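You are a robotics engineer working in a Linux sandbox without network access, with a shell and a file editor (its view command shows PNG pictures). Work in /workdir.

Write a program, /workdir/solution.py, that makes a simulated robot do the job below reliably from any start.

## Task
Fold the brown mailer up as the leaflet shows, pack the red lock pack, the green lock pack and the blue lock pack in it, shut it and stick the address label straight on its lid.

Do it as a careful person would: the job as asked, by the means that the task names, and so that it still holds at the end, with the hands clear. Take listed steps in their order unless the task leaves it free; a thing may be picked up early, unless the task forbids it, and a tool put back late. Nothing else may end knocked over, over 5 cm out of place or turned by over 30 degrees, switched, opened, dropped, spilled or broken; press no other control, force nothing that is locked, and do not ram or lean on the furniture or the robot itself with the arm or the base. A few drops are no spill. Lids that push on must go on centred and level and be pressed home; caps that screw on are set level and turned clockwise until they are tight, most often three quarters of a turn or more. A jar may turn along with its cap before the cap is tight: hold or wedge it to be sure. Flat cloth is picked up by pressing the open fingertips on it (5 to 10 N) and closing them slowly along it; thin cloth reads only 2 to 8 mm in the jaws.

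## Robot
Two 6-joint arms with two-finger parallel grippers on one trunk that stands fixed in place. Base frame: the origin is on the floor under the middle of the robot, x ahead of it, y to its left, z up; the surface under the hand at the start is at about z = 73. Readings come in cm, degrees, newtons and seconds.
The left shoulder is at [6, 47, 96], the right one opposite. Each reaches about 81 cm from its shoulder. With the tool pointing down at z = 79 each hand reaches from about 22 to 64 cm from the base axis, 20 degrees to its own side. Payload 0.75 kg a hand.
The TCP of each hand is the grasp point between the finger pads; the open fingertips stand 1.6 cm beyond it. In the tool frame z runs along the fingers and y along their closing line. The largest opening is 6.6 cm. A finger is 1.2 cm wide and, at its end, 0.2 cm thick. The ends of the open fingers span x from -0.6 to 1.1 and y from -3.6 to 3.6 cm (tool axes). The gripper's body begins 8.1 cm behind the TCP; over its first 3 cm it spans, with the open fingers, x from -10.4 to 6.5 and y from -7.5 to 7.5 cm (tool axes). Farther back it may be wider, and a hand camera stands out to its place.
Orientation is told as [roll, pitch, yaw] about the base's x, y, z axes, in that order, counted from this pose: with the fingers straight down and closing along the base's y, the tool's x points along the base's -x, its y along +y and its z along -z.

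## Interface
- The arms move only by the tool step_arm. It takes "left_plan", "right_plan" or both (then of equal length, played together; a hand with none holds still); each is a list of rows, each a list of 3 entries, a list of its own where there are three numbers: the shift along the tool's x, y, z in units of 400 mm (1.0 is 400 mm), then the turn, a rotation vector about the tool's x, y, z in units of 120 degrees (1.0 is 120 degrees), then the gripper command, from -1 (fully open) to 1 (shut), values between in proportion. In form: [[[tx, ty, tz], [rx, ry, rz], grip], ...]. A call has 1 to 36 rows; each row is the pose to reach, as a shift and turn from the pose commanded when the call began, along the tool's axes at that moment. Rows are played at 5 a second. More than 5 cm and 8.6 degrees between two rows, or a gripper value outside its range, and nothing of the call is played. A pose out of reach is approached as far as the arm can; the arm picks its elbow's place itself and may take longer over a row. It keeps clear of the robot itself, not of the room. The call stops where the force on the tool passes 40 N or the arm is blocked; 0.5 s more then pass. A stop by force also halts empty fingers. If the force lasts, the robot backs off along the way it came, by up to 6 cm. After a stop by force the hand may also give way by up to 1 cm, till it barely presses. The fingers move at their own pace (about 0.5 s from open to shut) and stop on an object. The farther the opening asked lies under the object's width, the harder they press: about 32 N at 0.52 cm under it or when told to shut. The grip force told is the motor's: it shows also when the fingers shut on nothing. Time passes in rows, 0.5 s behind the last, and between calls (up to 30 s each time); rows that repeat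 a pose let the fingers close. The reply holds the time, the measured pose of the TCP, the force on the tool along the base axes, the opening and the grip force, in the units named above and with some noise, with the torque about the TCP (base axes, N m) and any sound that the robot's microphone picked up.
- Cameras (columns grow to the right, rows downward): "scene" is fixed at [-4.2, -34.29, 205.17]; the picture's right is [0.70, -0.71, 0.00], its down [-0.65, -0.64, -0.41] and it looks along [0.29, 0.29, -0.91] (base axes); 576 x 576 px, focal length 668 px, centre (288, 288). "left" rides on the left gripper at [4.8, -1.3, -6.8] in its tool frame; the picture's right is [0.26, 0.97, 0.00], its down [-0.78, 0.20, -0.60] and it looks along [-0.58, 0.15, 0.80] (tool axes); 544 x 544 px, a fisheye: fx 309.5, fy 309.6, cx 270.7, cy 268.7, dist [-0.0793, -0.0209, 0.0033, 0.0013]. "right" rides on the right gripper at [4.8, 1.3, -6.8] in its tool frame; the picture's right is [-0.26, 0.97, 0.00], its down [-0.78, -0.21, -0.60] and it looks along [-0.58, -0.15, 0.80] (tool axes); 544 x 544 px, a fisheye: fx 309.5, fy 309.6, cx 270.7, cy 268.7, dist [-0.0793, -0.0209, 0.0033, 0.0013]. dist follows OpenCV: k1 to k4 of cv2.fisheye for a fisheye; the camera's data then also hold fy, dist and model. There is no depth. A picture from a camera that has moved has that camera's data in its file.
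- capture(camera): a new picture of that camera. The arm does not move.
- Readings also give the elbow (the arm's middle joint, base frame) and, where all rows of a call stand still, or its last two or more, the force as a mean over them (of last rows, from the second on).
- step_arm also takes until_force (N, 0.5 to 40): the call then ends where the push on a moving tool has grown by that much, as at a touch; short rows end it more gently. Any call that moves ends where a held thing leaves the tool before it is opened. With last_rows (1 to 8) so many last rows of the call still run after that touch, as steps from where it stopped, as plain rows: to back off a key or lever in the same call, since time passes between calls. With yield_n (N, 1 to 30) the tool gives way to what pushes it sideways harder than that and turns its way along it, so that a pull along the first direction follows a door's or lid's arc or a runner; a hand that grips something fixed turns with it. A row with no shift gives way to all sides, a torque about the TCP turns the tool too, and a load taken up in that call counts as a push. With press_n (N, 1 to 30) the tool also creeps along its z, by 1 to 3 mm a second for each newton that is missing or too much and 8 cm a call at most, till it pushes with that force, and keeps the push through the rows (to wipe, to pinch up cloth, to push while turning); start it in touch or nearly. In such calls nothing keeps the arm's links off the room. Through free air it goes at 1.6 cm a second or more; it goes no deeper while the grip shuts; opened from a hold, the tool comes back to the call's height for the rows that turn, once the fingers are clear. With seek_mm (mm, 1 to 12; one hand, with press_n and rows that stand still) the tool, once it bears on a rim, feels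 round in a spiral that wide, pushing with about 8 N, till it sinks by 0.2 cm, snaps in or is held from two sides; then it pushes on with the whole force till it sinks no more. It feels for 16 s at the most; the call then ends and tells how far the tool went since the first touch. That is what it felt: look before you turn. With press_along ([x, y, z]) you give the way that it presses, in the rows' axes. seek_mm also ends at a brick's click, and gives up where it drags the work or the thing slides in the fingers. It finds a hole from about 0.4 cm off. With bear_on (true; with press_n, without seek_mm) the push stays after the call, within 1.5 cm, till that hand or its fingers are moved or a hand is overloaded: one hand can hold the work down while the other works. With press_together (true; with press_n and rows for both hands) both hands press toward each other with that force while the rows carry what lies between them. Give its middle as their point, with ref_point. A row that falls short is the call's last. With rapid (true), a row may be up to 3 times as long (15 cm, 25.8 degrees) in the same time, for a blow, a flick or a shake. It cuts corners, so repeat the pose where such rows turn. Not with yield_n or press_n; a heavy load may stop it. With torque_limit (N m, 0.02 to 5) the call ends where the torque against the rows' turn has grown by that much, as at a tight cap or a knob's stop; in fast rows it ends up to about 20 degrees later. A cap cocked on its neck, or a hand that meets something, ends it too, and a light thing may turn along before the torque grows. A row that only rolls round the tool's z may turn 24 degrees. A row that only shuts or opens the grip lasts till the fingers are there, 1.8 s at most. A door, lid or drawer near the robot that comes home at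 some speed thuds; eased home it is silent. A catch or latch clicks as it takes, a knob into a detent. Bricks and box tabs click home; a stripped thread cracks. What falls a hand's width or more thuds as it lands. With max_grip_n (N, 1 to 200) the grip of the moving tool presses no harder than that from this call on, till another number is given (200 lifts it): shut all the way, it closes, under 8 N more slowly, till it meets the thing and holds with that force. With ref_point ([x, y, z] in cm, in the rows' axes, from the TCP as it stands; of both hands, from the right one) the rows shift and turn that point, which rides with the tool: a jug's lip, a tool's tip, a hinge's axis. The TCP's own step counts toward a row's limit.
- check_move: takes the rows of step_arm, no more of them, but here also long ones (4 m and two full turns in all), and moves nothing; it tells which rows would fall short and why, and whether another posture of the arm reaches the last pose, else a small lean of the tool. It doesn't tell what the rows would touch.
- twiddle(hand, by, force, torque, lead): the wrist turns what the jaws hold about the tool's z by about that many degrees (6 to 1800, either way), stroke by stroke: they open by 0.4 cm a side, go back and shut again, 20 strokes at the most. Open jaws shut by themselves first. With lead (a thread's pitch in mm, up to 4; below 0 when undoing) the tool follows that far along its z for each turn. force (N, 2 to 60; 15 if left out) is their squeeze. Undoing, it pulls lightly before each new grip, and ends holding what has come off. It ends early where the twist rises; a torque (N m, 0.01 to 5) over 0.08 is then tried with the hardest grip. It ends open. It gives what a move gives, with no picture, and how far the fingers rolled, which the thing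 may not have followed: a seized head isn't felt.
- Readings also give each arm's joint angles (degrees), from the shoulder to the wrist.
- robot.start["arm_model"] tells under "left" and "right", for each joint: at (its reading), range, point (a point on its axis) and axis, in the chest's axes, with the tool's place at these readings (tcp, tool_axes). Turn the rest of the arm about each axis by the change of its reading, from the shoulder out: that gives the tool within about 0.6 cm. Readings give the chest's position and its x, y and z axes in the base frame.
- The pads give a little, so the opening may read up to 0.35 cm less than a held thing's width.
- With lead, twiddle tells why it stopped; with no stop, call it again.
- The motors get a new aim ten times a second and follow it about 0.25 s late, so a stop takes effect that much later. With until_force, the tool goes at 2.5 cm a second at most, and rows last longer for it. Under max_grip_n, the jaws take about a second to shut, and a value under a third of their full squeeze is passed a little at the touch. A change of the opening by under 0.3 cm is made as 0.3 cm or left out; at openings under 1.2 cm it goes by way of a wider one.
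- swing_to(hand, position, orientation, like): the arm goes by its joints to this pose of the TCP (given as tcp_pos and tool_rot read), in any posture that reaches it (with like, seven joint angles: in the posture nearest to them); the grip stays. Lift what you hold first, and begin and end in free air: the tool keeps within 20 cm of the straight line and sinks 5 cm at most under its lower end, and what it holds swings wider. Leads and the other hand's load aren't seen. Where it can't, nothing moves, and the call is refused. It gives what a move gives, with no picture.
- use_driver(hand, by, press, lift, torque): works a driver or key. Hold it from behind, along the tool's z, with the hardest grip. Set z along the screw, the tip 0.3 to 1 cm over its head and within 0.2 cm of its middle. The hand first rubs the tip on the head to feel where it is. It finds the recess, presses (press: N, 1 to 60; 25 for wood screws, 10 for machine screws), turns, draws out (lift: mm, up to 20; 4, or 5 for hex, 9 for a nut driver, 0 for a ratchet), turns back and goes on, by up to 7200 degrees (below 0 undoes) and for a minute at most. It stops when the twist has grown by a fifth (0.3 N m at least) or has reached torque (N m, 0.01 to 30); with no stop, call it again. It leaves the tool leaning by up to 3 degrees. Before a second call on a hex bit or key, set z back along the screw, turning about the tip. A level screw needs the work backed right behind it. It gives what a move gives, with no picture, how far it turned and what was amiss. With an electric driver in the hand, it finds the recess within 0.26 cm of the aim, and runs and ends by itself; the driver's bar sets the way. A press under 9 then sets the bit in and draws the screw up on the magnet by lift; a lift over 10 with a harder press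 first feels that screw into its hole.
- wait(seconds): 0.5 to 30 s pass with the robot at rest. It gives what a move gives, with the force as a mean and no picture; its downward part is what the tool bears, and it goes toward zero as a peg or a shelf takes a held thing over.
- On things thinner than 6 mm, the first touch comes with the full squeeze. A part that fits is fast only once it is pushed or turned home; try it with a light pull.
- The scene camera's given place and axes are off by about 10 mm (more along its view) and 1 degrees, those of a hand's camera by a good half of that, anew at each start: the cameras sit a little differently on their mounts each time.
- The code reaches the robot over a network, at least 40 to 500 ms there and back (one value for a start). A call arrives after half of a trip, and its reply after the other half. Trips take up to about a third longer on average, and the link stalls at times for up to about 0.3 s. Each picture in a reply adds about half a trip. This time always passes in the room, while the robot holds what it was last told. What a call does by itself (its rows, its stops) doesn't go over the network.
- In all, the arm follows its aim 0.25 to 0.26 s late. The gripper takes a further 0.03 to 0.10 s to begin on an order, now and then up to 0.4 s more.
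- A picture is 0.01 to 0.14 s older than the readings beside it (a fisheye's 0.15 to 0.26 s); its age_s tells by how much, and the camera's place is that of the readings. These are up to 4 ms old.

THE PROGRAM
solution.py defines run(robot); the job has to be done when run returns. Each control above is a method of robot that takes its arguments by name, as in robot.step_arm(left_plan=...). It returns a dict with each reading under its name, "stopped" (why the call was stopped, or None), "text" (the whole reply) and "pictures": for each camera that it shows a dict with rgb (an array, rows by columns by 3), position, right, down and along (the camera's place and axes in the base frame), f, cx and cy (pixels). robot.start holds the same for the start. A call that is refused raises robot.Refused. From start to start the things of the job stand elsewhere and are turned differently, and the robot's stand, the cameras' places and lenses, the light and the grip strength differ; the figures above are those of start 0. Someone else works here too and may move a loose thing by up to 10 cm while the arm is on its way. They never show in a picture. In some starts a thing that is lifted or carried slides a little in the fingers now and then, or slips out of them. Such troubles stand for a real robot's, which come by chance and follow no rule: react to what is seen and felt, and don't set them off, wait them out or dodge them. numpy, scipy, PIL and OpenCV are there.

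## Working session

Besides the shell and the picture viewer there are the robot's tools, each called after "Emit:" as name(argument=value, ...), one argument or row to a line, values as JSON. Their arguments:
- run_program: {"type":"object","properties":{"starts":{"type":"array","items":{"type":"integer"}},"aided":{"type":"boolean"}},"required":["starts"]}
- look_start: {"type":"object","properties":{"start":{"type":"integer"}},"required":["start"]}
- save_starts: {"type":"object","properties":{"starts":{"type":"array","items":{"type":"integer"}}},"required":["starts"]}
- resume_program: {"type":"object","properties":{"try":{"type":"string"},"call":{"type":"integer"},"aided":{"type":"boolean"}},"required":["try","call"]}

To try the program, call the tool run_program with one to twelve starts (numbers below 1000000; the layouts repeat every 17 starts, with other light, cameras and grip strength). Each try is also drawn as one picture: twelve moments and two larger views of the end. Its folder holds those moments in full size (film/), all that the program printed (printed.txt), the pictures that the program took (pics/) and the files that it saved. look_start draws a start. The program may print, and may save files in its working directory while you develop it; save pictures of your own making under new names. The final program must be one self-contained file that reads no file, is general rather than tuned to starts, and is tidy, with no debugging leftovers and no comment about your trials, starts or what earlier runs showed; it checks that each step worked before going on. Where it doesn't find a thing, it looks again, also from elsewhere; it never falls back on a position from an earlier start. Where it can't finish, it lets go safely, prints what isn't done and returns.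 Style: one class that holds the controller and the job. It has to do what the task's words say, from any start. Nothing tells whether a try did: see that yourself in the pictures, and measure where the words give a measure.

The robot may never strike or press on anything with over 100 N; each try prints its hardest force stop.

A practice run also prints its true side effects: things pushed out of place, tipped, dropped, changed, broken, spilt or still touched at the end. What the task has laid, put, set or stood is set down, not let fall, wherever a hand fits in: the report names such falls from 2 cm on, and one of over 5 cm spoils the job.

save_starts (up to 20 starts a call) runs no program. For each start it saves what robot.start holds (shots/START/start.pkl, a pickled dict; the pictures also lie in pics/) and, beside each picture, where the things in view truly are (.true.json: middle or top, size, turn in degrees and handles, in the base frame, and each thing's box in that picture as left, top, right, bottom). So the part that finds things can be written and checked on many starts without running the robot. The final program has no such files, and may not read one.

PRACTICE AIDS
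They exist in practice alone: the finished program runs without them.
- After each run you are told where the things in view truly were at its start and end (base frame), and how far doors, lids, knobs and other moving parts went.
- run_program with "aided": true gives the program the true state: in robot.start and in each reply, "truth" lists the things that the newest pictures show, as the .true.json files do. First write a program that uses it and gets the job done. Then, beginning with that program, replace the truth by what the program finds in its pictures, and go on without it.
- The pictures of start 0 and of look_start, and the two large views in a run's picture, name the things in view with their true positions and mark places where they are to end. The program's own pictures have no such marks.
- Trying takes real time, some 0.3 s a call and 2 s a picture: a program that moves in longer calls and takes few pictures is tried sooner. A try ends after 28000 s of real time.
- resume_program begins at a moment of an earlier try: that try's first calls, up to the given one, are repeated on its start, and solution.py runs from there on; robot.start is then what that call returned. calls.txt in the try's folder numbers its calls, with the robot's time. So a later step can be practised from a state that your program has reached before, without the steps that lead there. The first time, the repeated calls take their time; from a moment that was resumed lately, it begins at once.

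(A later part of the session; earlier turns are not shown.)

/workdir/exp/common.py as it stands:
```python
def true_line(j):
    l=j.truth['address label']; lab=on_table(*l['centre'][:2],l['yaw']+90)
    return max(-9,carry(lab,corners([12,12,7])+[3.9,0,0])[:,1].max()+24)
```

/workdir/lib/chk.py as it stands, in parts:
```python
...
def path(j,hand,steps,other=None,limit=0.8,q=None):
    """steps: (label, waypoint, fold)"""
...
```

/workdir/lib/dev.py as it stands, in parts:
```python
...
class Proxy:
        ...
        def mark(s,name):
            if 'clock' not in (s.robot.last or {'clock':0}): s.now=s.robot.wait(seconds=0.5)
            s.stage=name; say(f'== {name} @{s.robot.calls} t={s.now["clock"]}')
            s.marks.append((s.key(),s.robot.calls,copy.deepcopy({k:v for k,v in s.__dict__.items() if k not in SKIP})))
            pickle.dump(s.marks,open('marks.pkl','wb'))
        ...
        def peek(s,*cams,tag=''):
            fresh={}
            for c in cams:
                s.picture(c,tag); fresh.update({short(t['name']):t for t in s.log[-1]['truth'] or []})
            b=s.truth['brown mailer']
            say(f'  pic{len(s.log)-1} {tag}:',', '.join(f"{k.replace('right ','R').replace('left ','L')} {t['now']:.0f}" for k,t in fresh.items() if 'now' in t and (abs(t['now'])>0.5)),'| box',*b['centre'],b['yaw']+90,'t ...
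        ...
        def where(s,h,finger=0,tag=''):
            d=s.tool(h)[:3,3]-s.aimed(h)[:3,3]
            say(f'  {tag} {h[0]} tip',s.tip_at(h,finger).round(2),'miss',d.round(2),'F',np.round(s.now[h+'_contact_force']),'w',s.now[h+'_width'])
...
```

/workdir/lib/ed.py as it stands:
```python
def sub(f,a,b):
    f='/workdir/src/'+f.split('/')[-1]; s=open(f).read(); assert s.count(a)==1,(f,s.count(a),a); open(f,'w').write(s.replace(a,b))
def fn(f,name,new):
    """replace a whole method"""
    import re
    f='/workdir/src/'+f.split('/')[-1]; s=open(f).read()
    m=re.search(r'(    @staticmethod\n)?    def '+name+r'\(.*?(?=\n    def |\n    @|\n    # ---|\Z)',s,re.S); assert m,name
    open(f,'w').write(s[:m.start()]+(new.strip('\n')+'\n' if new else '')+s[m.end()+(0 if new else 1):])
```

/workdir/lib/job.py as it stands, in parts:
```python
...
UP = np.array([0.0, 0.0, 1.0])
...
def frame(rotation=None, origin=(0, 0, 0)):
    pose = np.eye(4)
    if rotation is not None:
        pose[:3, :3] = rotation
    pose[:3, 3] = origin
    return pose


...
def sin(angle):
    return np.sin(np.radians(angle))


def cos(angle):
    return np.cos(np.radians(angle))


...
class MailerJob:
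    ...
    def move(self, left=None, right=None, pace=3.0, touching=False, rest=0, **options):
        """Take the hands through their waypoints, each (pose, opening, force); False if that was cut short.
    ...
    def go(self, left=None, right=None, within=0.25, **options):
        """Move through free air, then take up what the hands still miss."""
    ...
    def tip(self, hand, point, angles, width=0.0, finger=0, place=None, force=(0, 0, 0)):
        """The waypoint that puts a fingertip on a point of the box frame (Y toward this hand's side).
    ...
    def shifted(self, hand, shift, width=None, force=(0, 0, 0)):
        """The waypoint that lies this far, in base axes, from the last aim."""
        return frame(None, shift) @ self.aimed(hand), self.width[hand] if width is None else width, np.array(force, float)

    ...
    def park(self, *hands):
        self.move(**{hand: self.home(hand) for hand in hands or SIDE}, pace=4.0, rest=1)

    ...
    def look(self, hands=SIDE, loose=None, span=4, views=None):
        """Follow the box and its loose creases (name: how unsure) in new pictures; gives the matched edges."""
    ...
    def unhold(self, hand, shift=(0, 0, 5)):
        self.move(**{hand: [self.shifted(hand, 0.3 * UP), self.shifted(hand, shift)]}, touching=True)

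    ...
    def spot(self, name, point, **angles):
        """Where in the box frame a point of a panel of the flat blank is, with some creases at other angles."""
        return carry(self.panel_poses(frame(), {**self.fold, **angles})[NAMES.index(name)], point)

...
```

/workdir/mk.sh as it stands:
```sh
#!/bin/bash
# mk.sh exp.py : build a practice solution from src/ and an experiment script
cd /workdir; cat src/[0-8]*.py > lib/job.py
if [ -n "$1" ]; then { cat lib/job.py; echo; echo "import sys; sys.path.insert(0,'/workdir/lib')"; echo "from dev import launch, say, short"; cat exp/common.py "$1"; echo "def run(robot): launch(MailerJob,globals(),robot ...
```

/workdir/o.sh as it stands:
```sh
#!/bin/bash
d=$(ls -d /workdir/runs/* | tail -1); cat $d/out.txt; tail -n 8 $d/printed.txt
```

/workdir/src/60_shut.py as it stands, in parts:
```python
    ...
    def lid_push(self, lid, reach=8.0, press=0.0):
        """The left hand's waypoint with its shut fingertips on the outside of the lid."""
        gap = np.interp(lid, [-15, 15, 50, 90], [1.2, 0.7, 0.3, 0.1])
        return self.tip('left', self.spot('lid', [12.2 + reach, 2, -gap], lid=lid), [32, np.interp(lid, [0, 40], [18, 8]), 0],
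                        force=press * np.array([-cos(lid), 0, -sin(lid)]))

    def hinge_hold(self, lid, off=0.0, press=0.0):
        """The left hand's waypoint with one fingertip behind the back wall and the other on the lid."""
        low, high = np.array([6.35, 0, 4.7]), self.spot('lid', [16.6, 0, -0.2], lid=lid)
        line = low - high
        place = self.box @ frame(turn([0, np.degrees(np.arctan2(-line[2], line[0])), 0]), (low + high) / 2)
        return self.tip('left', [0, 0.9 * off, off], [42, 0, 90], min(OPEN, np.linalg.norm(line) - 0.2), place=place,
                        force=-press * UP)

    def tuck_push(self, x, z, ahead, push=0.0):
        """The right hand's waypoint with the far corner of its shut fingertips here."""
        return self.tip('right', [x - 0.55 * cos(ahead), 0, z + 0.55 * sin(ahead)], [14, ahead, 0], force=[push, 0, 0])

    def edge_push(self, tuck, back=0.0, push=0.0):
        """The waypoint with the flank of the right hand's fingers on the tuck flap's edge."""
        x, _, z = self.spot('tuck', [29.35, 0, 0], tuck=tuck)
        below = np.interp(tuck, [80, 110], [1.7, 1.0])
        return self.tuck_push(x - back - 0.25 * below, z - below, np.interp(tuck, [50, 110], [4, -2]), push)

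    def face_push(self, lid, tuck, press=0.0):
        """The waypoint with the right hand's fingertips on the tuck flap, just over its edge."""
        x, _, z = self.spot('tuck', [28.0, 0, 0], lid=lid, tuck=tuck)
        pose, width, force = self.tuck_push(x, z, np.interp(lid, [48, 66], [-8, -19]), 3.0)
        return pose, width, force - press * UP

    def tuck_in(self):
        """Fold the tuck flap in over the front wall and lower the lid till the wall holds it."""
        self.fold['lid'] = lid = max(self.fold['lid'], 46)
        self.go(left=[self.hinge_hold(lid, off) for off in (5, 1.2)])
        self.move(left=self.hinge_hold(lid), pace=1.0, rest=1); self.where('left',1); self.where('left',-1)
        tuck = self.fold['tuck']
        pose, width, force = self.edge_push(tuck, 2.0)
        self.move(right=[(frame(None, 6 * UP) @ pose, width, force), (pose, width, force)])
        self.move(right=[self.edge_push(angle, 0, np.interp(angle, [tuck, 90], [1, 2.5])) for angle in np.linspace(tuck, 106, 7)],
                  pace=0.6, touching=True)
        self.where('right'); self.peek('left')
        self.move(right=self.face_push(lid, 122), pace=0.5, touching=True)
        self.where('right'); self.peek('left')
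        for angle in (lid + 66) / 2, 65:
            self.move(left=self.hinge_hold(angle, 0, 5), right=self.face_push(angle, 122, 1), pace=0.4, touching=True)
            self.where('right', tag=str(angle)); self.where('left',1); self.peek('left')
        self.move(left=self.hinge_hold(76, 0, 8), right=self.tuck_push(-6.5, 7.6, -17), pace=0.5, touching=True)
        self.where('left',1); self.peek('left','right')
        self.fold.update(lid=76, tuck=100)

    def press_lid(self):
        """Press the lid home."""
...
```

View /workdir/tmp/a.png

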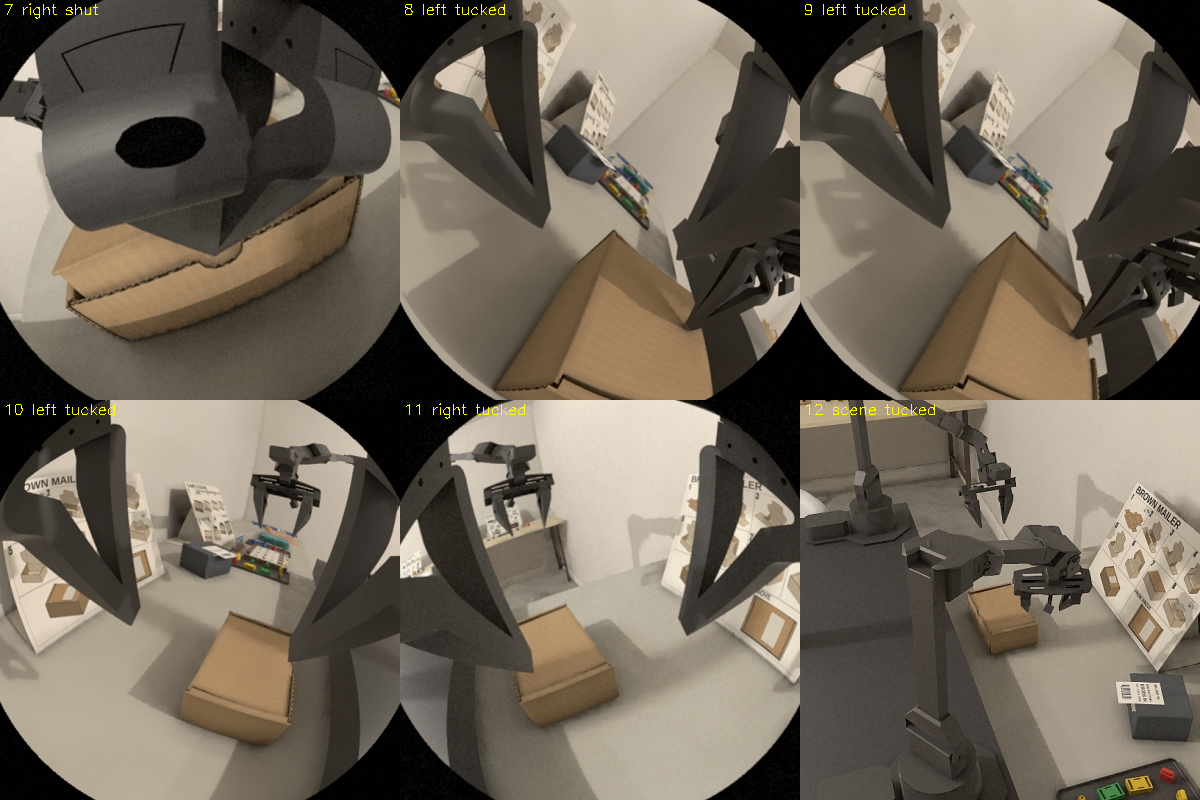

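```bash
cd /workdir; python3 - <<'EOF'
import sys; sys.path.insert(0,'lib')
from ed import *
f='60_shut.py'
fn(f,'face_push','''    def face_push(self, lid, tuck, press=0.0):
        """The waypoint with the right hand's fingertips on the tuck flap, a little over its edge."""
        x, _, z = self.spot('tuck', [27.7, 0, 0], lid=lid, tuck=tuck)
        pose, width, force = self.tuck_push(x, z, np.interp(lid + tuck, [155, 185], [0, -18]), 2.5)
        return pose, width, force - press * UP

    def lower_lid(self):
        """Push the lid down till its wings are inside; it springs back halfway."""
        start = self.fold['lid'] - 12
        self.move(left=[self.lid_push(start, reach) for reach in (17, 8)])
        self.move(left=[self.lid_push(angle, 8, 1) for angle in np.linspace(start + 10, 74, 9)], pace=1.0, touching=True, rest=3)
        self.peek('right'); self.where('left')
        self.move(left=[self.lid_push(angle) for angle in (55, 35, 15)], touching=True)
        self.fold['lid'] = 42
''')
fn(f,'tuck_in','''    def tuck_in(self):
        """Fold the tuck flap in over the front wall and lower the lid till the wall holds it."""
        self.fold['lid'] = lid = max(self.fold['lid'], 48)
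        self.go(left=[self.hinge_hold(lid, off) for off in (5, 1.5)])
        self.move(left=self.hinge_hold(lid), pace=1.0, rest=1); self.where('left',1); self.where('left',-1)
        tuck = self.fold['tuck']
        pose, width, force = self.edge_push(tuck, 2.0)
        self.move(right=[(frame(None, 6 * UP) @ pose, width, force), (pose, width, force)])
        self.move(right=[self.edge_push(angle, 0, np.interp(angle, [tuck, 90], [1, 2.5])) for angle in np.linspace(tuck, 104, 7)],
                  pace=0.6, touching=True)
        self.where('right'); self.peek('left')
        self.move(right=self.face_push(lid - 2, 108), pace=0.5, touching=True)
        self.where('right'); self.peek('left')
        for angle in (lid + 2, 58, 66):
            self.move(left=self.hinge_hold(angle, 0, 4), right=self.face_push(angle, 124, 1), pace=0.4, touching=True)
            self.where('right', tag=str(angle)); self.where('left',1); self.peek('left')
        self.move(left=self.hinge_hold(74, 0, 8), touching=True)
        self.move(right=self.tuck_push(-6.8, 7.6, -16), pace=0.5, touching=True)
        self.where('left',1); self.peek('left','right')
        self.fold.update(lid=76, tuck=100)
''')
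EOF
cat > exp/e43.py <<'EOF'
def script(j):
    if j.stage=='creased':
        j.lower_lid(); j.park(); j.look(loose={'lid':12,'tuck':8}); j.mark('lowered')
    j.tuck_in(); j.mark('tucked')
    j.press_lid()
    j.park(); j.look(loose={'lid':8}); j.peek('scene'); j.mark('shut2')
EOF
./mk.sh exp/e43.py
```

```text
(no output)
```

Emit:
resume_program(
  try="076_start4",
  call=459,
  aided=true,
)

```text
start 4: the program ran to its end; ended at 1015 s after 39 calls; force stops 0; side effects: none; picture: runs/082_start4/film.png
truly, at the start (base frame, cm): brown mailer middle [28.7, -3.6, 73.1], turned -103.0 degrees; red lock pack middle [26.3, 26.7, 74.0], turned -96.0 degrees; brown mailer inside top [29.1, -3.6, 73.3], turned -103.0 degrees; green lock pack middle [37.5, 25.1, 74.0], turned 89.0 degrees; blue lock pack middle [45.9, 14.7, 74.0], turned -88.0 degrees; address label middle [49.5, -35.0, 80.5], turned -111.0 degrees; brown mailer left inner wall middle [33.1, 15.4, 73.1], turned to 0.0 degrees (shut 90.0, open 0.0); brown mailer left wall top middle [32.3, 12.0, 73.1], turned to 0.0 degrees (shut 90.0, open 0.0); brown mailer left back ear middle [40.0, 5.7, 73.1], turned to 0.0 degrees (shut 90.0, open 0.0); brown mailer left outer wall middle [31.5, 8.6, 73.1], turned to -0.0 degrees (shut 90.0, open 0.0); brown mailer right back ear middle [34.7, -16.9, 73.1], turned to 0.0 degrees (shut 90.0, open 0.0); brown mailer left lid wing middle [48.6, 2.6, 73.1], turned to 0.0 degrees (shut 90.0, open 0.0); brown mailer right outer wall middle [25.8, -15.7, 73.1], turned to -0.0 degrees (shut 90.0, open 0.0); brown mailer right wall top middle [25.0, -19.1, 73.1], turned to 0.0 degrees (shut 90.0, open 0.0); brown mailer back wall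 middle [37.5, -5.6, 73.1], turned to -0.0 degrees (shut 90.0, open 0.0); brown mailer right inner wall middle [24.3, -22.5, 73.1], turned to 0.0 degrees (shut 90.0, open 0.0)
truly, at the end (base frame, cm): brown mailer middle [25.0, -3.1, 73.1], turned -82.0 degrees; red lock pack middle [25.2, -6.0, 74.3], turned -81.0 degrees; brown mailer inside top [25.4, -3.1, 73.3], turned -82.0 degrees; green lock pack middle [24.2, 0.0, 74.3], turned -80.0 degrees; blue lock pack middle [24.7, -3.1, 76.3], turned 100.0 degrees; address label middle [49.5, -35.0, 80.5], turned -111.0 degrees; brown mailer right lid wing middle [29.7, -11.0, 85.2], turned to 83.7 degrees (shut 90.0, open 0.0); brown mailer tuck flap middle [28.8, -2.6, 92.8], turned to 47.1 degrees (shut 90.0, open 0.0); brown mailer right wall top middle [26.3, -12.1, 79.5], turned to 81.8 degrees (shut 90.0, open 0.0); brown mailer lid middle [30.8, -2.3, 85.2], turned to 0.3 degrees (shut 90.0, open 0.0); brown mailer right outer wall middle [26.3, -12.4, 76.3], turned to 89.6 degrees (shut 90.0, open 0.0); brown mailer right inner wall middle [26.2, -11.7, 76.4], turned to 97.5 degrees (shut 90.0, open 0.0); brown mailer left lid wing middle [27.4, 5.3, 85.2], turned to 93.7 degrees (shut 90.0, open 0.0); brown mailer back wall middle [30.9, -2.3, 76.3], turned to 90.1 degrees (shut 90.0, open 0.0); brown mailer front wall middle [19.2, -4.0, 76.3], turned to 90.3 degrees (shut 90.0, open 0.0); brown mailer left wall top middle [23.8, 5.8, 79.5], turned to 80.9 degrees (shut 90.0, open 0.0)
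truly, parts that move: brown mailer left inner wall turns from 90 (shut) to 0 (open) degrees: 0 at the start, 0 to 98.3 on the way, 98.3 at the end; brown mailer left wall top turns from 90 (shut) to 0 (open) degrees: 0 at the start, 0 to 80.9 on the way, 80.9 at the end; brown mailer left back ear turns from 90 (shut) to 0 (open) degrees: 0 at the start, 0 to 89.5 on the way, 89.5 at the end; brown mailer left outer wall turns from 90 (shut) to 0 (open) degrees: -0 at the start, -0 to 89.6 on the way, 89.6 at the end; brown mailer right back ear turns from 90 (shut) to 0 (open) degrees: 0 at the start, 0 to 0 on the way, 0 at the end; brown mailer left lid wing turns from 90 (shut) to 0 (open) degrees: 0 at the start, 0 to 93.8 on the way, 93.7 at the end; brown mailer right outer wall turns from 90 (shut) to 0 (open) degrees: -0 at the start, -0 to 89.6 on the way, 89.6 at the end; brown mailer right wall top turns from 90 (shut) to 0 (open) degrees: 0 at the start, 0 to 81.8 on the way, 81.8 at the end
```

```bash
cd /workdir; ./o.sh; python3 lib/view.py - "[0,1,2,len(L)-6,len(L)-3,len(L)-2]" 3 400
```

```text
resumed 0.01 076_start4 creased
  pic0 : Lwing 94, lid 7, Ltop 81, back 91, Linner 98, Louter 90, tuck 55, Rwing 103, front 90, Rtop 82 | box 23.7 -0.2 73.2 2.0 tilt 0
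   l tip [-1.13  2.49  8.72] miss [ 0.55  0.48 -0.24] F [ 3. -0.  4.] w 0.0
   poor look 0.196
  look2 [23.8 -0.2] -0.2 err [ 0.4  0.2 -0.2] good 301/407 lid -4/-5 tuck 56/55
== lowered @467 t=977.0
   l tip [3.96 0.43 9.84] miss [1.11 0.49 0.14] F [-2.  8.  6.] w 5.98
   l tip [7.52 0.52 4.79] miss [1.11 0.49 0.14] F [-2.  8.  6.] w 5.98
   ?472 {'r platform': 1.0}
   !473 [989.6] right hand out of reach, approached as far as the arm can: row 6 (row 6: the arm would meet the robot's body; short by 0.3 cm and 0.0 degrees)
   ?473 {'r platform': 3.6}
   r tip [-9.08  0.13 10.75] miss [0. 0. 0.] F [-2. -1.  3.] w 0.0
  pic3 : tuck 62, back 91, lid 34, Lwing 94, Lback ear 90, Ltop 81, front 90, Linner 98, Louter 90, Rwing 103 | box 23.4 -2.2 73.1 0.0 tilt 0
   !475 [991.0] right hand out of reach, approached as far as the arm can: row 1 (row 1: the arm would meet the robot's body; short by 0.4 cm and 0.0 degrees)
   ?475 {'r platform': 1.5}
   r tip [-8.91  0.22 10.51] miss [0. 0. 0.] F [-5. -6.  2.] w 0.0
  pic4 : tuck 66, back 91, lid 33, Lwing 94, Lback ear 90, Ltop 81, front 90, Linner 98, Louter 90, Rwing 103 | box 23.4 -2.2 73.1 0.0 tilt 0
   !477 [992.4] right hand out of reach, approached as far as the arm can: row 1 (row 1: the arm would meet the robot's body; short by 0.8 cm and 1.0 degrees)
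   ?477 {'r platform': 2.2}
  50 r tip [-8.8   0.27 10.47] miss [0. 0. 0.] F [-5. -5.  2.] w 0.0
   l tip [4.07 0.29 9.89] miss [0. 0. 0.] F [9. 1. 4.] w 6.02
  pic5 : tuck 68, back 91, lid 33, Lwing 94, Lback ear 90, Ltop 81, front 90, Linner 98, Louter 90, Rwing 103 | box 23.4 -2.3 73.1 0.0 tilt 0
   !479 [994.3] right hand out of reach, approached as far as the arm can: row 1 (row 1: the arm would meet the robot's body; short by 1.0 cm and 2.0 degrees)
   ?479 {'r platform': 2.8}
  58 r tip [-8.27  0.37 10.44] miss [0. 0. 0.] F [-1. -4.  4.] w 0.0
   l tip [4.34 0.24 9.89] miss [0. 0. 0.] F [-1.  0.  2.] w 5.75
  pic6 : lid 30, tuck 72, back 91, Lwing 94, Lback ear 90, Ltop 81, front 90, Linner 98, Louter 90, Rwing 103 | box 23.4 -2.3 73.1 0.0 tilt 0
   !481 [995.7] right hand out of reach, approached as far as the arm can: row 1 (row 1: the arm would meet the robot's body; short by 1.0 cm and 2.0 degrees)
   ?481 {'r platform': 3.0}
  66 r tip [-8.03  0.4  10.43] miss [0. 0. 0.] F [-1. -3.  3.] w 0.0
   l tip [ 7.17  0.81 10.43] miss [0. 0. 0.] F [-7.  7.  5.] w 5.75
  pic7 : lid 8, back 91, Lwing 94, front 90, Lback ear 90, Ltop 81, tuck 55, Linner 98, Louter 90, Rwing 103 | box 23.4 -2.3 73.1 0.0 tilt 0
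   !484 [999.0] right hand out of reach, approached as far as the arm can: row 1 (row 1: the arm would meet the robot's body; short by 1.2 cm and 3.0 degrees)
   ?484 {'r platform': 3.8}
   l tip [6.04 0.54 8.98] miss [ 3.76  0.78 -0.09] F [ 9. -6. -8.] w 5.44
  pic9 : back 91, lid 8, Lwing 94, Lback ear 90, front 90, Ltop 81, Linner 98, Louter 90, tuck 55, Rwing 103 | box 23.4 -2.3 73.1 0.0 tilt 0
== tucked @487 t=1001.0
   ?488 {'r platform': 0.6}
   ?489 {'r platform': 0.2}
  pic10 : front 90, Ltop 81, lid 9, Lwing 94, tuck 82, Linner 98, Louter 90, Rwing 103, Rtop 82, back 91 | box 23.4 -2.3 73.1 0.0 tilt 0
   !491 [1005.8] right hand out of reach, approached as far as the arm can: row 2 (row 2: the arm would meet the robot's body; short by 0.7 cm and 0.0 degrees)
   ?491 {'r platform': 0.3}
   r tip [-3.92  0.55  6.46] miss [0. 0. 0.] F [0. 4. 6.] w 0.0
  pic11 : front 90, Ltop 81, lid 12, Linner 98, Lwing 94, tuck 87, Louter 90, Rtop 82, back 91, Rwing 103 | box 23.8 -2.3 73.1 1.0 tilt 0
   ?493 {'r platform': 0.3}
  look13 [25.3 -3. ] 8.3 err [0.3 0.1 0.3] good 237/294 lid 92/0
  pic14 : Rwing 84, tuck 47, Rtop 82, Router 90, Rinner 98, Lwing 94, back 90, front 90, Ltop 81 | box 25.0 -3.1 73.1 8.0 tilt 0
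== shut2 @498 t=1015.2
end @498 t=1015.2
```

View /workdir/tmp/a.png

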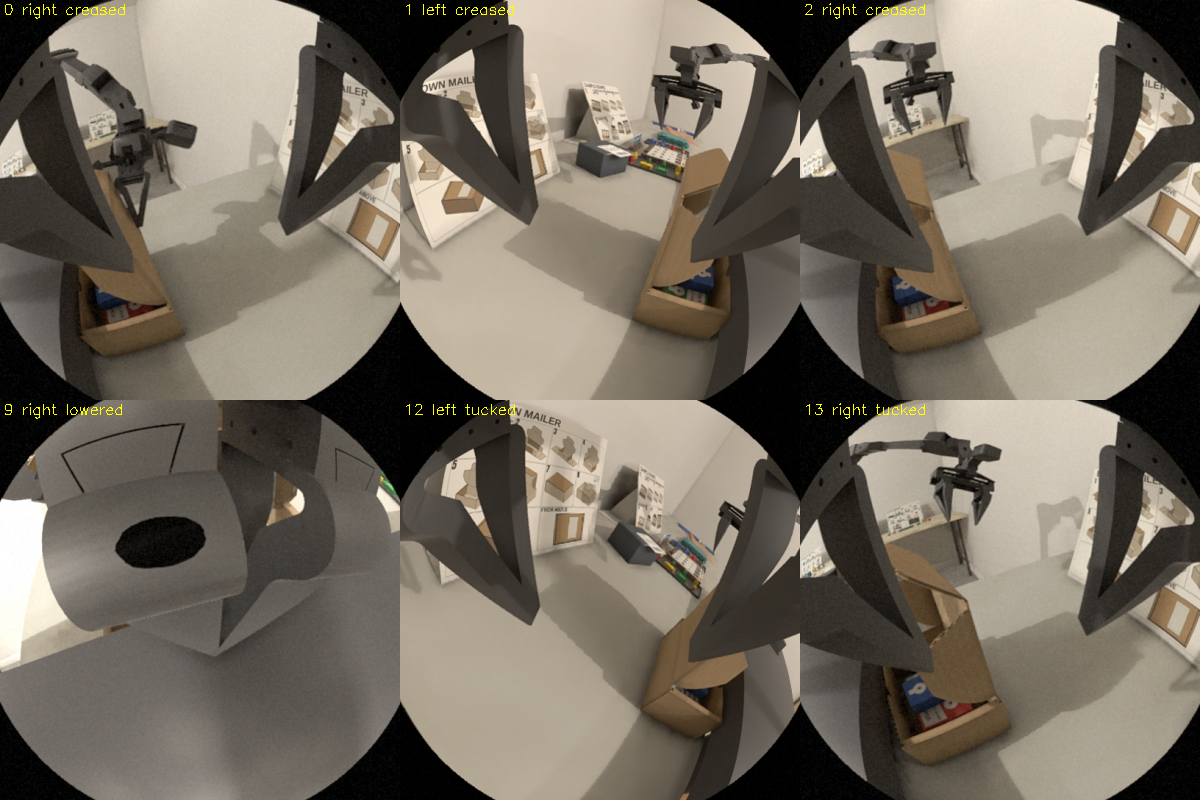

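```bash
cd /workdir; ls runs/077_start4; cat runs/077_start4/out.txt; grep -n "def shut" -A28 runs/077_start4/*.py 2>/dev/null | head -50; cat lib/chk.py; cat tmp/p14.py
```

```text
calls.txt
film
film.png
log.pkl
marks.pkl
out.txt
pics
printed.txt
solution.py
trace.pkl
resumed 0.01 076_start4 creased
   l tip [ 4.56  2.11 14.27] miss [-0.08  0.1  -0.12] F [10. -8. -3.] w 0.0
  (15, 92, 3) r tip [ 0.2   2.33 16.9 ] miss [ 0.27 -0.33 -0.21] F [ 5. 11. -1.] w 0.0
  pic0 : tuck 61, lid 27, Lwing 94, Rwing 103, Ltop 81, back 91, Rtop 82, Lback ear 90, Linner 98, Louter 90 | box 30.9 2.0 73.1 -1.0 tilt 0
   l tip [ 1.84  2.13 13.34] miss [ 0.02  0.12 -0.01] F [ 8. -8. -4.] w 0.0
  (35, 96, 3) r tip [-2.75  2.34 14.23] miss [ 0.49 -0.33 -0.01] F [-0.  2.  5.] w 0.0
  pic1 : tuck 62, lid 45, Lwing 94, Rwing 103, Ltop 81, Rtop 82, back 91, Linner 98, front 90, Lback ear 90 | box 31.0 2.0 73.1 -1.0 tilt 0
   l tip [-0.8  2.1 11.1] miss [-0.39  0.09 -0.28] F [ 3. -1.  2.] w 0.0
  (55, 120, 3.5) r tip [-3.36  2.45 10.1 ] miss [ 0.84 -0.44  0.  ] F [-2.  2.  6.] w 0.0
  pic2 : tuck 57, lid 69, Lwing 94, Ltop 81, front 90, Rwing 103, Rtop 82, Rfront ear 90, Linner 98, Louter 90 | box 32.8 2.1 73.1 3.0 tilt 0
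   l tip [-1.24  2.2  10.3 ] miss [-0.25  0.19 -0.24] F [ 2. -0.  4.] w 0.0
  (62, 120, 3.5) r tip [-3.57  2.43  8.98] miss [ 1.   -0.44  0.14] F [0. 2. 5.] w 0.0
  pic3 : tuck 56, lid 75, front 90, Lwing 94, Ltop 81, Rwing 103, Rtop 82, Rfront ear 90, Linner 98, Louter 90 | box 32.9 2.2 73.1 3.0 tilt 0
   ?469 {'r platform': 0.8}
   l tip [-1.64  2.3   9.41] miss [-0.25  0.29 -0.37] F [ 2. -1.  5.] w 0.0
  (68, 114, 3.5) r tip [-3.86  2.53  7.82] miss [ 1.22 -0.54  0.08] F [2. 3. 4.] w 0.0
  pic4 : tuck 56, lid 80, front 90, Ltop 81, Lwing 94, Rwing 103, Rfront ear 90, Rtop 82, Linner 98, Louter 90 | box 32.9 2.2 73.1 3.0 tilt 0
   ?471 {'r platform': 0.8}
  pic5 : lid 80, tuck 55, Lwing 94, Ltop 81, front 90, Linner 98, Louter 90, Lback ear 90, back 91, Rwing 103 | box 33.0 2.2 73.1 3.0 tilt 0
   l tip [-2.05  2.19  6.71] miss [0.05 0.18 0.01] F [ 1.  0. 16.] w 0.0
  pic6 : lid 87, tuck 39, front 91, Ltop 81, Lwing 94, Linner 98, Louter 90, Lback ear 90, back 91, Rwing 103 | box 33.0 2.1 73.1 3.0 tilt 0
  pic9 : Lwing 94, Ltop 81, Rwing 103, Rtop 82, tuck 43, Louter 90, Linner 98, Lback ear 90, lid 52, Router 90, front 91, back 91 | box 33.0 3.0 73.1 0.0 tilt 0
== shut @480 t=992.2
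end @480 t=992.2
1243:    def shut(self):
1244-        """Swing the lid down with one hand while the other steers the tuck flap in behind the front wall."""
1245-        lid, tuck = self.fold['lid'], self.fold['tuck']
1246-        self.move(left=[self.lid_push(lid - 15, 17), self.lid_push(lid - 8)],
1247-                  right=[self.tuck_push(lid, tuck, gap) for gap in (5, 1.5)])
1248-        steps = [(lid, tuck, 0), (lid + 3, 85, 2), (15, 92, 3), (25, 94, 3), (35, 96, 3), (42, 104, 3.5), (48, 112, 3.5),
1249-                 (55, 120, 3.5), (62, 120, 3.5), (68, 114, 3.5)]
1250-        for part in (steps[:3], steps[3:5], steps[5:8], steps[8:9], steps[9:]):
1251-            self.move(left=[self.lid_push(lid, press=1.5 * (lid > 40)) for lid, _, _ in part],
1252-                      right=[self.tuck_push(lid, tuck, 0.3, press) for lid, tuck, press in part], pace=0.7, touching=True)
1253-            self.where('left'); self.where('right', tag=str(part[-1])); self.peek('scene')
1254-        self.move(left=[self.lid_push(lid, press=2) for lid in (72, 80)],
1255-                  right=[self.shifted('right', shift) for shift in ([-1.5, 0, 0], [-4, -2, 2])], pace=0.7, touching=True); self.peek('scene')
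1256-        self.move(left=[self.lid_push(90, press=press) for press in (2, 10)], pace=0.7, touching=True, rest=2); self.where('left'); self.peek('scene')
1257-
1258-import sys; sys.path.insert(0,'/workdir/lib')
1259-from dev import launch, say, short
1260-def true_line(j):
1261-    l=j.truth['address label']; lab=on_table(*l['centre'][:2],l['yaw']+90)
1262-    return max(-9,carry(lab,corners([12,12,7])+[3.9,0,0])[:,1].max()+24)
1263-def script(j):
1264-    j.shut(); j.unhold('left'); j.fold.update(lid=88,tuck=90); j.park(); j.peek('left','right','scene'); j.mark('shut')
1265-def run(robot): launch(MailerJob,globals(),robot,script)
"""Offline reach and clearance checks."""
import sys; sys.path.insert(0,'/workdir/lib')
import numpy as np, importlib, job, dev, view
from job import *
np.set_printoptions(precision=1,suppress=True,linewidth=200)
def make(x=28,y=-4.5,yaw=0,run=26):
    j=dev.offline(MailerJob,view.log(run)[0]); j.box=on_table(x,y,yaw); j.fold=dict.fromkeys(NAMES,0.0); j.line=y; return j
def panel_points(j):
    g=np.argwhere(j.panel_map[::6,::6]>=0); idx=j.panel_map[::6,::6][g[:,0],g[:,1]].astype(int)
    return idx,np.c_[g*6/20-32,np.full(len(g),0.15)]
def hulls(w): return [ConvexHull(b).equations for b in MailerJob.hand_blocks(w)]
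BN=['f+','s+','f-','s-','rail','fish','d405','wrist']
def clear(j,pose,w,fold,box=None,limit=1.0):
    idx,P=panel_points(j); W=j.placed(j.panel_poses(j.box if box is None else box,fold),idx,P); T=carry(inverse(pose),W); out={}
    for n,H in zip(BN,hulls(w)):
        d=(T@H[:,:3].T+H[:,3]).max(1)-0.15
        for k in np.unique(idx[d<limit]):
            out[f"{n}:{NAMES[k].replace('right ','R').replace('left ','L')}"]=round(float(d[idx==k].min()),1)
    return out
def hand_gap(a,wa,b,wb):
    pts=[]
    for B in MailerJob.hand_blocks(wa):
        s=np.linspace(0,1,6)[:,None,None,None]; pts.append((B[:,None]*s+B[None]*(1-s)).reshape(-1,3))
    T=carry(inverse(b)@a,np.concatenate(pts))
    return min((T@H[:,:3].T+H[:,3]).max(1).min() for H in hulls(wb))
def path(j,hand,steps,other=None,limit=0.8,q=None):
    """steps: (label, waypoint, fold)"""
    last=j.home(hand)[0]
    if q is None: q=j.solve(hand,last,np.array([45,15,85,0,80,45.0]))
    for label,(pose,w,*_),fold in steps:
        q=j.solve(hand,pose)
        last=pose; d,a=apart(j.forward(hand,q),pose)
        B=np.concatenate(j.hand_blocks(w)); P=carry(pose,B)
        plat=np.maximum(P[:,0]-18,P[:,2]-83.7).min()
        print(f"{label:>8} reach {d+a/5:.1f} q {q.round().astype(int)} table {P[B[:,2]<0,2].min()-73:.1f} plat {plat:.1f} xmax {P[:,0].max():.0f}",
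              f"hands {hand_gap(pose,w,other[0],other[1]):.1f}" if other else '',clear(j,pose,w,{**j.fold,**fold},limit=limit))
    return q
_C={}
def cloud(j,folds,skip=()):
    idx,P=panel_points(j); keep=~np.isin(idx,[NAMES.index(n) for n in skip])
    W=np.concatenate([j.placed(j.panel_poses(j.box,{**j.fold,**f}),idx[keep],P[keep]) for f in folds])
    return W[W[:,2]>73.6]
def gap(W,pose,w):
    w=round(w,1)
    if w not in _C: _C[w]=hulls(w)
    T=carry(inverse(pose),W); T=T[(np.abs(T[:,1])<11)&(T[:,2]<4)&(T[:,0]<9)]
    return min((T@H[:,:3].T+H[:,3]).max(1).min() for H in _C[w])-0.15 if len(T) else 9
def low(pose,w):
    B=np.concatenate(MailerJob.hand_blocks(w)); return carry(pose,B[B[:,2]<0])[:,2].min()-73
import sys; sys.path.insert(0,'/workdir/lib')
from chk import *
for bx in (33,36):
  j=make(bx,2,0,76); j.fold.update(view.log(76)[-1]['state']['fold']); j.fold['lid']=46
  L='left';R='right'
  path(j,L,[(f'{l}',j.hinge_hold(l,o),{'lid':l}) for l,o in ((46,8),(46,0),(60,0),(73,0))])
  path(j,R,[(f'{t}',j.edge_push(t),{'tuck':t}) for t in (45,70,100,120)],j.hinge_hold(46))
  path(j,R,[(f'{l}',j.tuck_push(x,7.3,a),{'tuck':117,'lid':l}) for l,x,a in ((64,-4.45,-20),(73,-4.8,-22),(73,-7,-20))],j.hinge_hold(73))
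```

```bash
cd /workdir; python3 - <<'EOF'
import sys; sys.path.insert(0,'lib')
from ed import *
f='60_shut.py'
fn(f,'lid_push','')
fn(f,'lower_lid','''    def lower_lid(self, peak=80):
        """Press the lid down by its tuck flap till the wings are inside; it springs back halfway."""
        def at(lid, gap=0.2, tuck=self.fold['tuck'] + 14):
            point = self.spot('tuck', [27.2, 0, -gap], lid=lid, tuck=tuck)
            return self.tip('right', point, [20, np.interp(lid, [0, 60], [6, -4]), 0])

        start, tuck = self.fold['lid'], self.fold['tuck']
        above = at(start, 2.5, tuck)
        self.move(right=[(frame(None, [0, -15, 3]) @ above[0], *above[1:]), above])
        self.move(right=[at(angle) for angle in np.linspace(start, peak, 10)], pace=1.2, touching=True, rest=3)
        self.peek('left'); self.where('right')
        self.move(right=[at(peak - 25, 1.0, tuck), at(peak - 50, 2.5, tuck)], touching=True)
        self.fold['lid'] = peak - 36
''')
sub(f,"self.fold['lid'] = lid = max(self.fold['lid'], 48)","self.fold['lid'] = lid = max(self.fold['lid'], 46)")
EOF
./mk.sh exp/e43.py
```

```text
(no output)
```

Emit:
resume_program(
  try="076_start4",
  call=459,
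  aided=true,
)

```text
start 4: the program ran to its end; ended at 1024 s after 39 calls; force stops 0; side effects: none; picture: runs/083_start4/film.png
truly, at the start (base frame, cm): brown mailer middle [28.7, -3.6, 73.1], turned -103.0 degrees; red lock pack middle [26.3, 26.7, 74.0], turned -96.0 degrees; brown mailer inside top [29.1, -3.6, 73.3], turned -103.0 degrees; green lock pack middle [37.5, 25.1, 74.0], turned 89.0 degrees; blue lock pack middle [45.9, 14.7, 74.0], turned -88.0 degrees; address label middle [49.5, -35.0, 80.5], turned -111.0 degrees; brown mailer left inner wall middle [33.1, 15.4, 73.1], turned to 0.0 degrees (shut 90.0, open 0.0); brown mailer left wall top middle [32.3, 12.0, 73.1], turned to 0.0 degrees (shut 90.0, open 0.0); brown mailer left back ear middle [40.0, 5.7, 73.1], turned to 0.0 degrees (shut 90.0, open 0.0); brown mailer left outer wall middle [31.5, 8.6, 73.1], turned to -0.0 degrees (shut 90.0, open 0.0); brown mailer right back ear middle [34.7, -16.9, 73.1], turned to 0.0 degrees (shut 90.0, open 0.0); brown mailer left lid wing middle [48.6, 2.6, 73.1], turned to 0.0 degrees (shut 90.0, open 0.0); brown mailer right outer wall middle [25.8, -15.7, 73.1], turned to -0.0 degrees (shut 90.0, open 0.0); brown mailer right wall top middle [25.0, -19.1, 73.1], turned to 0.0 degrees (shut 90.0, open 0.0); brown mailer back wall middle [37.5, -5.6, 73.1], turned to -0.0 degrees (shut 90.0, open 0.0); brown mailer right inner wall middle [24.3, -22.5, 73.1], turned to 0.0 degrees (shut 90.0, open 0.0)
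truly, at the end (base frame, cm): brown mailer middle [36.1, 3.0, 73.1], turned -78.0 degrees; red lock pack middle [36.5, -0.1, 74.3], turned -79.0 degrees; brown mailer inside top [36.5, 3.1, 73.3], turned -78.0 degrees; green lock pack middle [35.0, 6.2, 74.3], turned -77.0 degrees; blue lock pack middle [35.9, 3.0, 76.3], turned 102.0 degrees; address label middle [49.5, -35.0, 80.5], turned -111.0 degrees; brown mailer left lid wing middle [35.2, 11.0, 82.9], turned to 93.7 degrees (shut 90.0, open 0.0); brown mailer left wall top middle [34.3, 11.8, 79.5], turned to 81.0 degrees (shut 90.0, open 0.0); brown mailer right lid wing middle [38.3, -4.4, 82.9], turned to 102.9 degrees (shut 90.0, open 0.0); brown mailer tuck flap middle [32.8, 2.3, 88.9], turned to 55.8 degrees (shut 90.0, open 0.0); brown mailer right wall top middle [37.9, -5.8, 79.5], turned to 81.8 degrees (shut 90.0, open 0.0); brown mailer lid middle [38.7, 3.5, 84.2], turned to 34.3 degrees (shut 90.0, open 0.0); brown mailer left outer wall middle [34.3, 12.2, 76.3], turned to 89.6 degrees (shut 90.0, open 0.0); brown mailer left inner wall middle [34.4, 11.5, 76.5], turned to 98.3 degrees (shut 90.0, open 0.0); brown mailer right outer wall middle [38.0, -6.2, 76.3], turned to 89.6 degrees (shut 90.0, open 0.0); brown mailer right inner wall middle [37.9, -5.5, 76.4], turned to 97.5 degrees (shut 90.0, open 0.0)
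truly, parts that move: brown mailer left inner wall turns from 90 (shut) to 0 (open) degrees: 0 at the start, 0 to 98.3 on the way, 98.3 at the end; brown mailer left wall top turns from 90 (shut) to 0 (open) degrees: 0 at the start, 0 to 81 on the way, 81 at the end; brown mailer left back ear turns from 90 (shut) to 0 (open) degrees: 0 at the start, 0 to 89.5 on the way, 89.5 at the end; brown mailer left outer wall turns from 90 (shut) to 0 (open) degrees: -0 at the start, -0 to 89.6 on the way, 89.6 at the end; brown mailer right back ear turns from 90 (shut) to 0 (open) degrees: 0 at the start, 0 to 0 on the way, 0 at the end; brown mailer left lid wing turns from 90 (shut) to 0 (open) degrees: 0 at the start, 0 to 93.8 on the way, 93.7 at the end; brown mailer right outer wall turns from 90 (shut) to 0 (open) degrees: -0 at the start, -0 to 89.6 on the way, 89.6 at the end; brown mailer right wall top turns from 90 (shut) to 0 (open) degrees: 0 at the start, 0 to 81.8 on the way, 81.8 at the end
```

```bash
cd /workdir; ./o.sh; python3 lib/view.py - "[0,1,2,len(L)-6,len(L)-3,len(L)-2]" 3 400
```

```text
resumed 0.01 076_start4 creased
   ?461 {'r platform': 0.1}
  pic0 : tuck 74, front 90, lid 65, Rwing 103, Rtop 82, Lwing 94, Router 90, Ltop 81, Linner 98, Louter 90 | box 32.7 2.3 73.1 -1.0 tilt 0
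   r tip [-7.38 -0.02  5.63] miss [0.12 0.02 0.02] F [1. 2. 4.] w 0.0
  look2 [33.   2.5] -0.7 err [0.2 0.2 0.3] good 520/646 lid 35/35 tuck 54/55
== lowered @467 t=978.4
   l tip [3.31 0.16 9.86] miss [0.33 0.19 0.12] F [ 4. -1.  3.] w 5.88
   l tip [6.7  0.2  4.82] miss [0.33 0.19 0.12] F [ 4. -1.  3.] w 5.88
   r tip [-6.36 -0.1   8.45] miss [-0.19  0.1  -0.02] F [ -8. -12.   1.] w 0.0
  pic3 : tuck 106, lid 36, back 91, front 90, Lwing 94, Lback ear 90, Ltop 81, Rwing 103, Linner 98, Rtop 82 | box 32.5 1.9 73.1 -1.0 tilt 0
   r tip [-5.52 -0.26 10.93] miss [-0.87  0.28 -0.33] F [-5.  2. -7.] w 0.0
  pic4 : tuck 102, lid 28, back 91, Lwing 94, front 90, Rwing 103, Ltop 81, Linner 98, Rtop 82, Lfront ear 90 | box 32.4 1.9 73.1 -1.0 tilt 0
  48 r tip [-4.51 -0.07  9.85] miss [-0.61  0.08 -0.26] F [ 0. 12. -3.] w 0.0
   l tip [ 3.74  0.28 10.24] miss [0.84 0.35 0.55] F [17. -8. -2.] w 5.88
  pic5 : tuck 115, lid 28, back 91, front 90, Lwing 94, Rwing 103, Ltop 81, Linner 98, Rtop 82, Lfront ear 90 | box 32.1 1.8 73.2 1.0 tilt 0
  58 r tip [-5.01 -0.08  8.23] miss [-0.61  0.09 -0.16] F [-2.  2.  4.] w 0.0
   l tip [3.08 0.29 9.93] miss [0.77 0.36 0.77] F [14. -5.  0.] w 5.92
  pic6 : tuck 115, lid 38, back 91, front 90, Lwing 94, Rwing 103, Ltop 81, Rtop 82, Linner 98, Lfront ear 90 | box 32.1 1.9 73.1 1.0 tilt 0
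  66 r tip [-5.25 -0.04  6.62] miss [-0.65  0.06 -0.36] F [-4.  2.  2.] w 0.0
   l tip [2.81 0.19 9.45] miss [0.77 0.24 0.87] F [14. -6.  2.] w 5.61
  pic7 : tuck 115, lid 47, front 90, back 90, Lwing 94, Rwing 103, Ltop 81, Lfront ear 90, Linner 98, Rtop 82 | box 32.3 1.9 73.1 1.0 tilt 0
   l tip [ 2.13 -0.02  9.1 ] miss [0.31 0.01 1.13] F [ 9. -2.  7.] w 5.34
  pic9 : tuck 93, lid 53, front 90, back 91, Lwing 94, Ltop 81, Linner 98, Rwing 103, Lfront ear 90, Rtop 82, Louter 90 | box 32.0 1.7 73.1 1.0 tilt 0
== tucked @487 t=1007.4
  pic10 : tuck 92, lid 46, front 90, Lwing 94, Ltop 81, back 90, Lback ear 90, Rwing 103, Linner 98, Louter 90 | box 35.5 2.8 73.1 9.0 tilt 0
   r tip [-4.7   0.89  4.65] miss [-0.68 -0.8  -1.84] F [0. 2. 3.] w 0.0
  pic11 : front 90, lid 40, Lwing 94, Ltop 81, tuck 84, back 90, Lback ear 90, Linner 98, Louter 90, Rwing 103 | box 36.3 2.8 73.1 9.0 tilt 0
  look13 [36.4  3.2] 11.3 err [ 0.3  0.2 -0.7] good 278/494 lid 85/34
  pic14 : Lwing 94, Ltop 81, Rwing 103, tuck 56, Rtop 82, lid 34, Louter 90, Linner 98, Router 90, Rinner 98 | box 36.1 3.0 73.1 12.0 tilt 0
== shut2 @498 t=1023.8
end @498 t=1023.8
```

View /workdir/tmp/a.png

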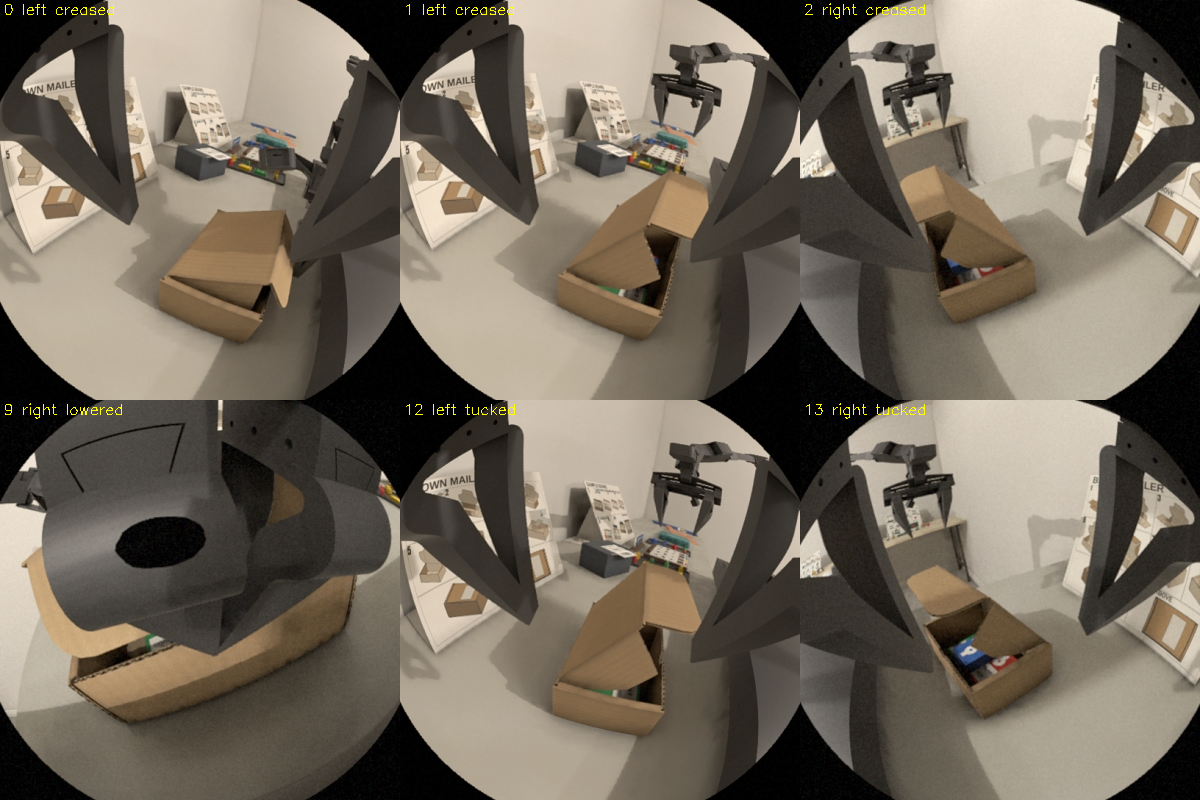

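```bash
cd /workdir; python3 - <<'EOF'
import sys; sys.path.insert(0,'lib')
from ed import *
f='60_shut.py'
fn(f,'face_push','')
fn(f,'hinge_hold','''    def lid_push(self, lid, press=0.0, gap=0.3):
        """The left hand's waypoint with its shut fingertips on the outside of the lid."""
        point = self.spot('lid', [20.8, 3, -gap], lid=lid)
        return self.tip('left', point, [30, 10, 0], force=press * np.array([-cos(lid), 0, -sin(lid)]))
''')
fn(f,'edge_push','''    def edge_push(self, lid, tuck, push=0.0, back=0.0):
        """The waypoint with the flank of the right hand's shut fingers on the tuck flap's edge."""
        x, _, z = self.spot('tuck', [29.35, 0, 0], lid=lid, tuck=tuck)
        ahead = np.interp(lid + tuck, [100, 155, 175], [4, -3, -10])
        return self.tip('right', [x - back - 0.6, 0, max(z - 1.5, 6.9)], [14, ahead, 0], force=[push, 0, 0])
''')
fn(f,'tuck_push','')
fn(f,'tuck_in','''    def tuck_in(self):
        """Bend the tuck flap in with one hand and press the lid down with the other, so that the flap slides in."""
        tuck, lid = self.fold['tuck'], max(self.fold['lid'] + 3, 44)
        pose, width, force = self.edge_push(lid, tuck, back=2.0)
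        self.go(left=[self.lid_push(self.fold['lid'], gap=gap) for gap in (5, 1.2)],
                right=[(frame(None, 8 * UP) @ pose, width, force), (pose, width, force)])
        self.move(left=self.lid_push(lid, 1), pace=1.0, touching=True); self.where('left'); self.peek('scene')
        self.move(right=[self.edge_push(lid, angle, np.interp(angle, [tuck, 90], [1, 2.5])) for angle in np.linspace(tuck, 104, 7)],
                  pace=0.6, touching=True)
        self.where('right'); self.peek('scene')
        for part in (((lid + 5, 112, 2), (54, 116, 5)), ((62, 118, 9),), ((70, 116, 11),)):
            self.move(left=[self.lid_push(angle, press) for angle, _, press in part],
                      right=[self.edge_push(min(angle, 60), bend, 3.5) for angle, bend, _ in part], pace=0.4, touching=True)
            self.where('right', tag=str(part[-1])); self.where('left'); self.peek('scene')
        self.move(left=self.lid_push(78, 6), right=self.edge_push(60, 116, back=2.5), pace=0.5, touching=True); self.peek('scene')
        self.move(left=[self.lid_push(90, press, 0.1) for press in (4, 12)], right=self.shifted('right', [0, -3, 5]),
                  pace=0.6, touching=True, rest=5); self.where('left'); self.peek('scene')
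        self.unhold('left')
        self.fold.update(lid=91, tuck=89)
''')
fn(f,'press_lid','')
EOF
cat > exp/e43.py <<'EOF'
def script(j):
    if j.stage=='creased':
        j.lower_lid(); j.park(); j.look(loose={'lid':12,'tuck':8}); j.mark('lowered')
    j.tuck_in()
    j.park(); j.look(loose={'lid':8}); j.peek('scene'); j.mark('shut2')
EOF
./mk.sh exp/e43.py
```

```text
(no output)
```

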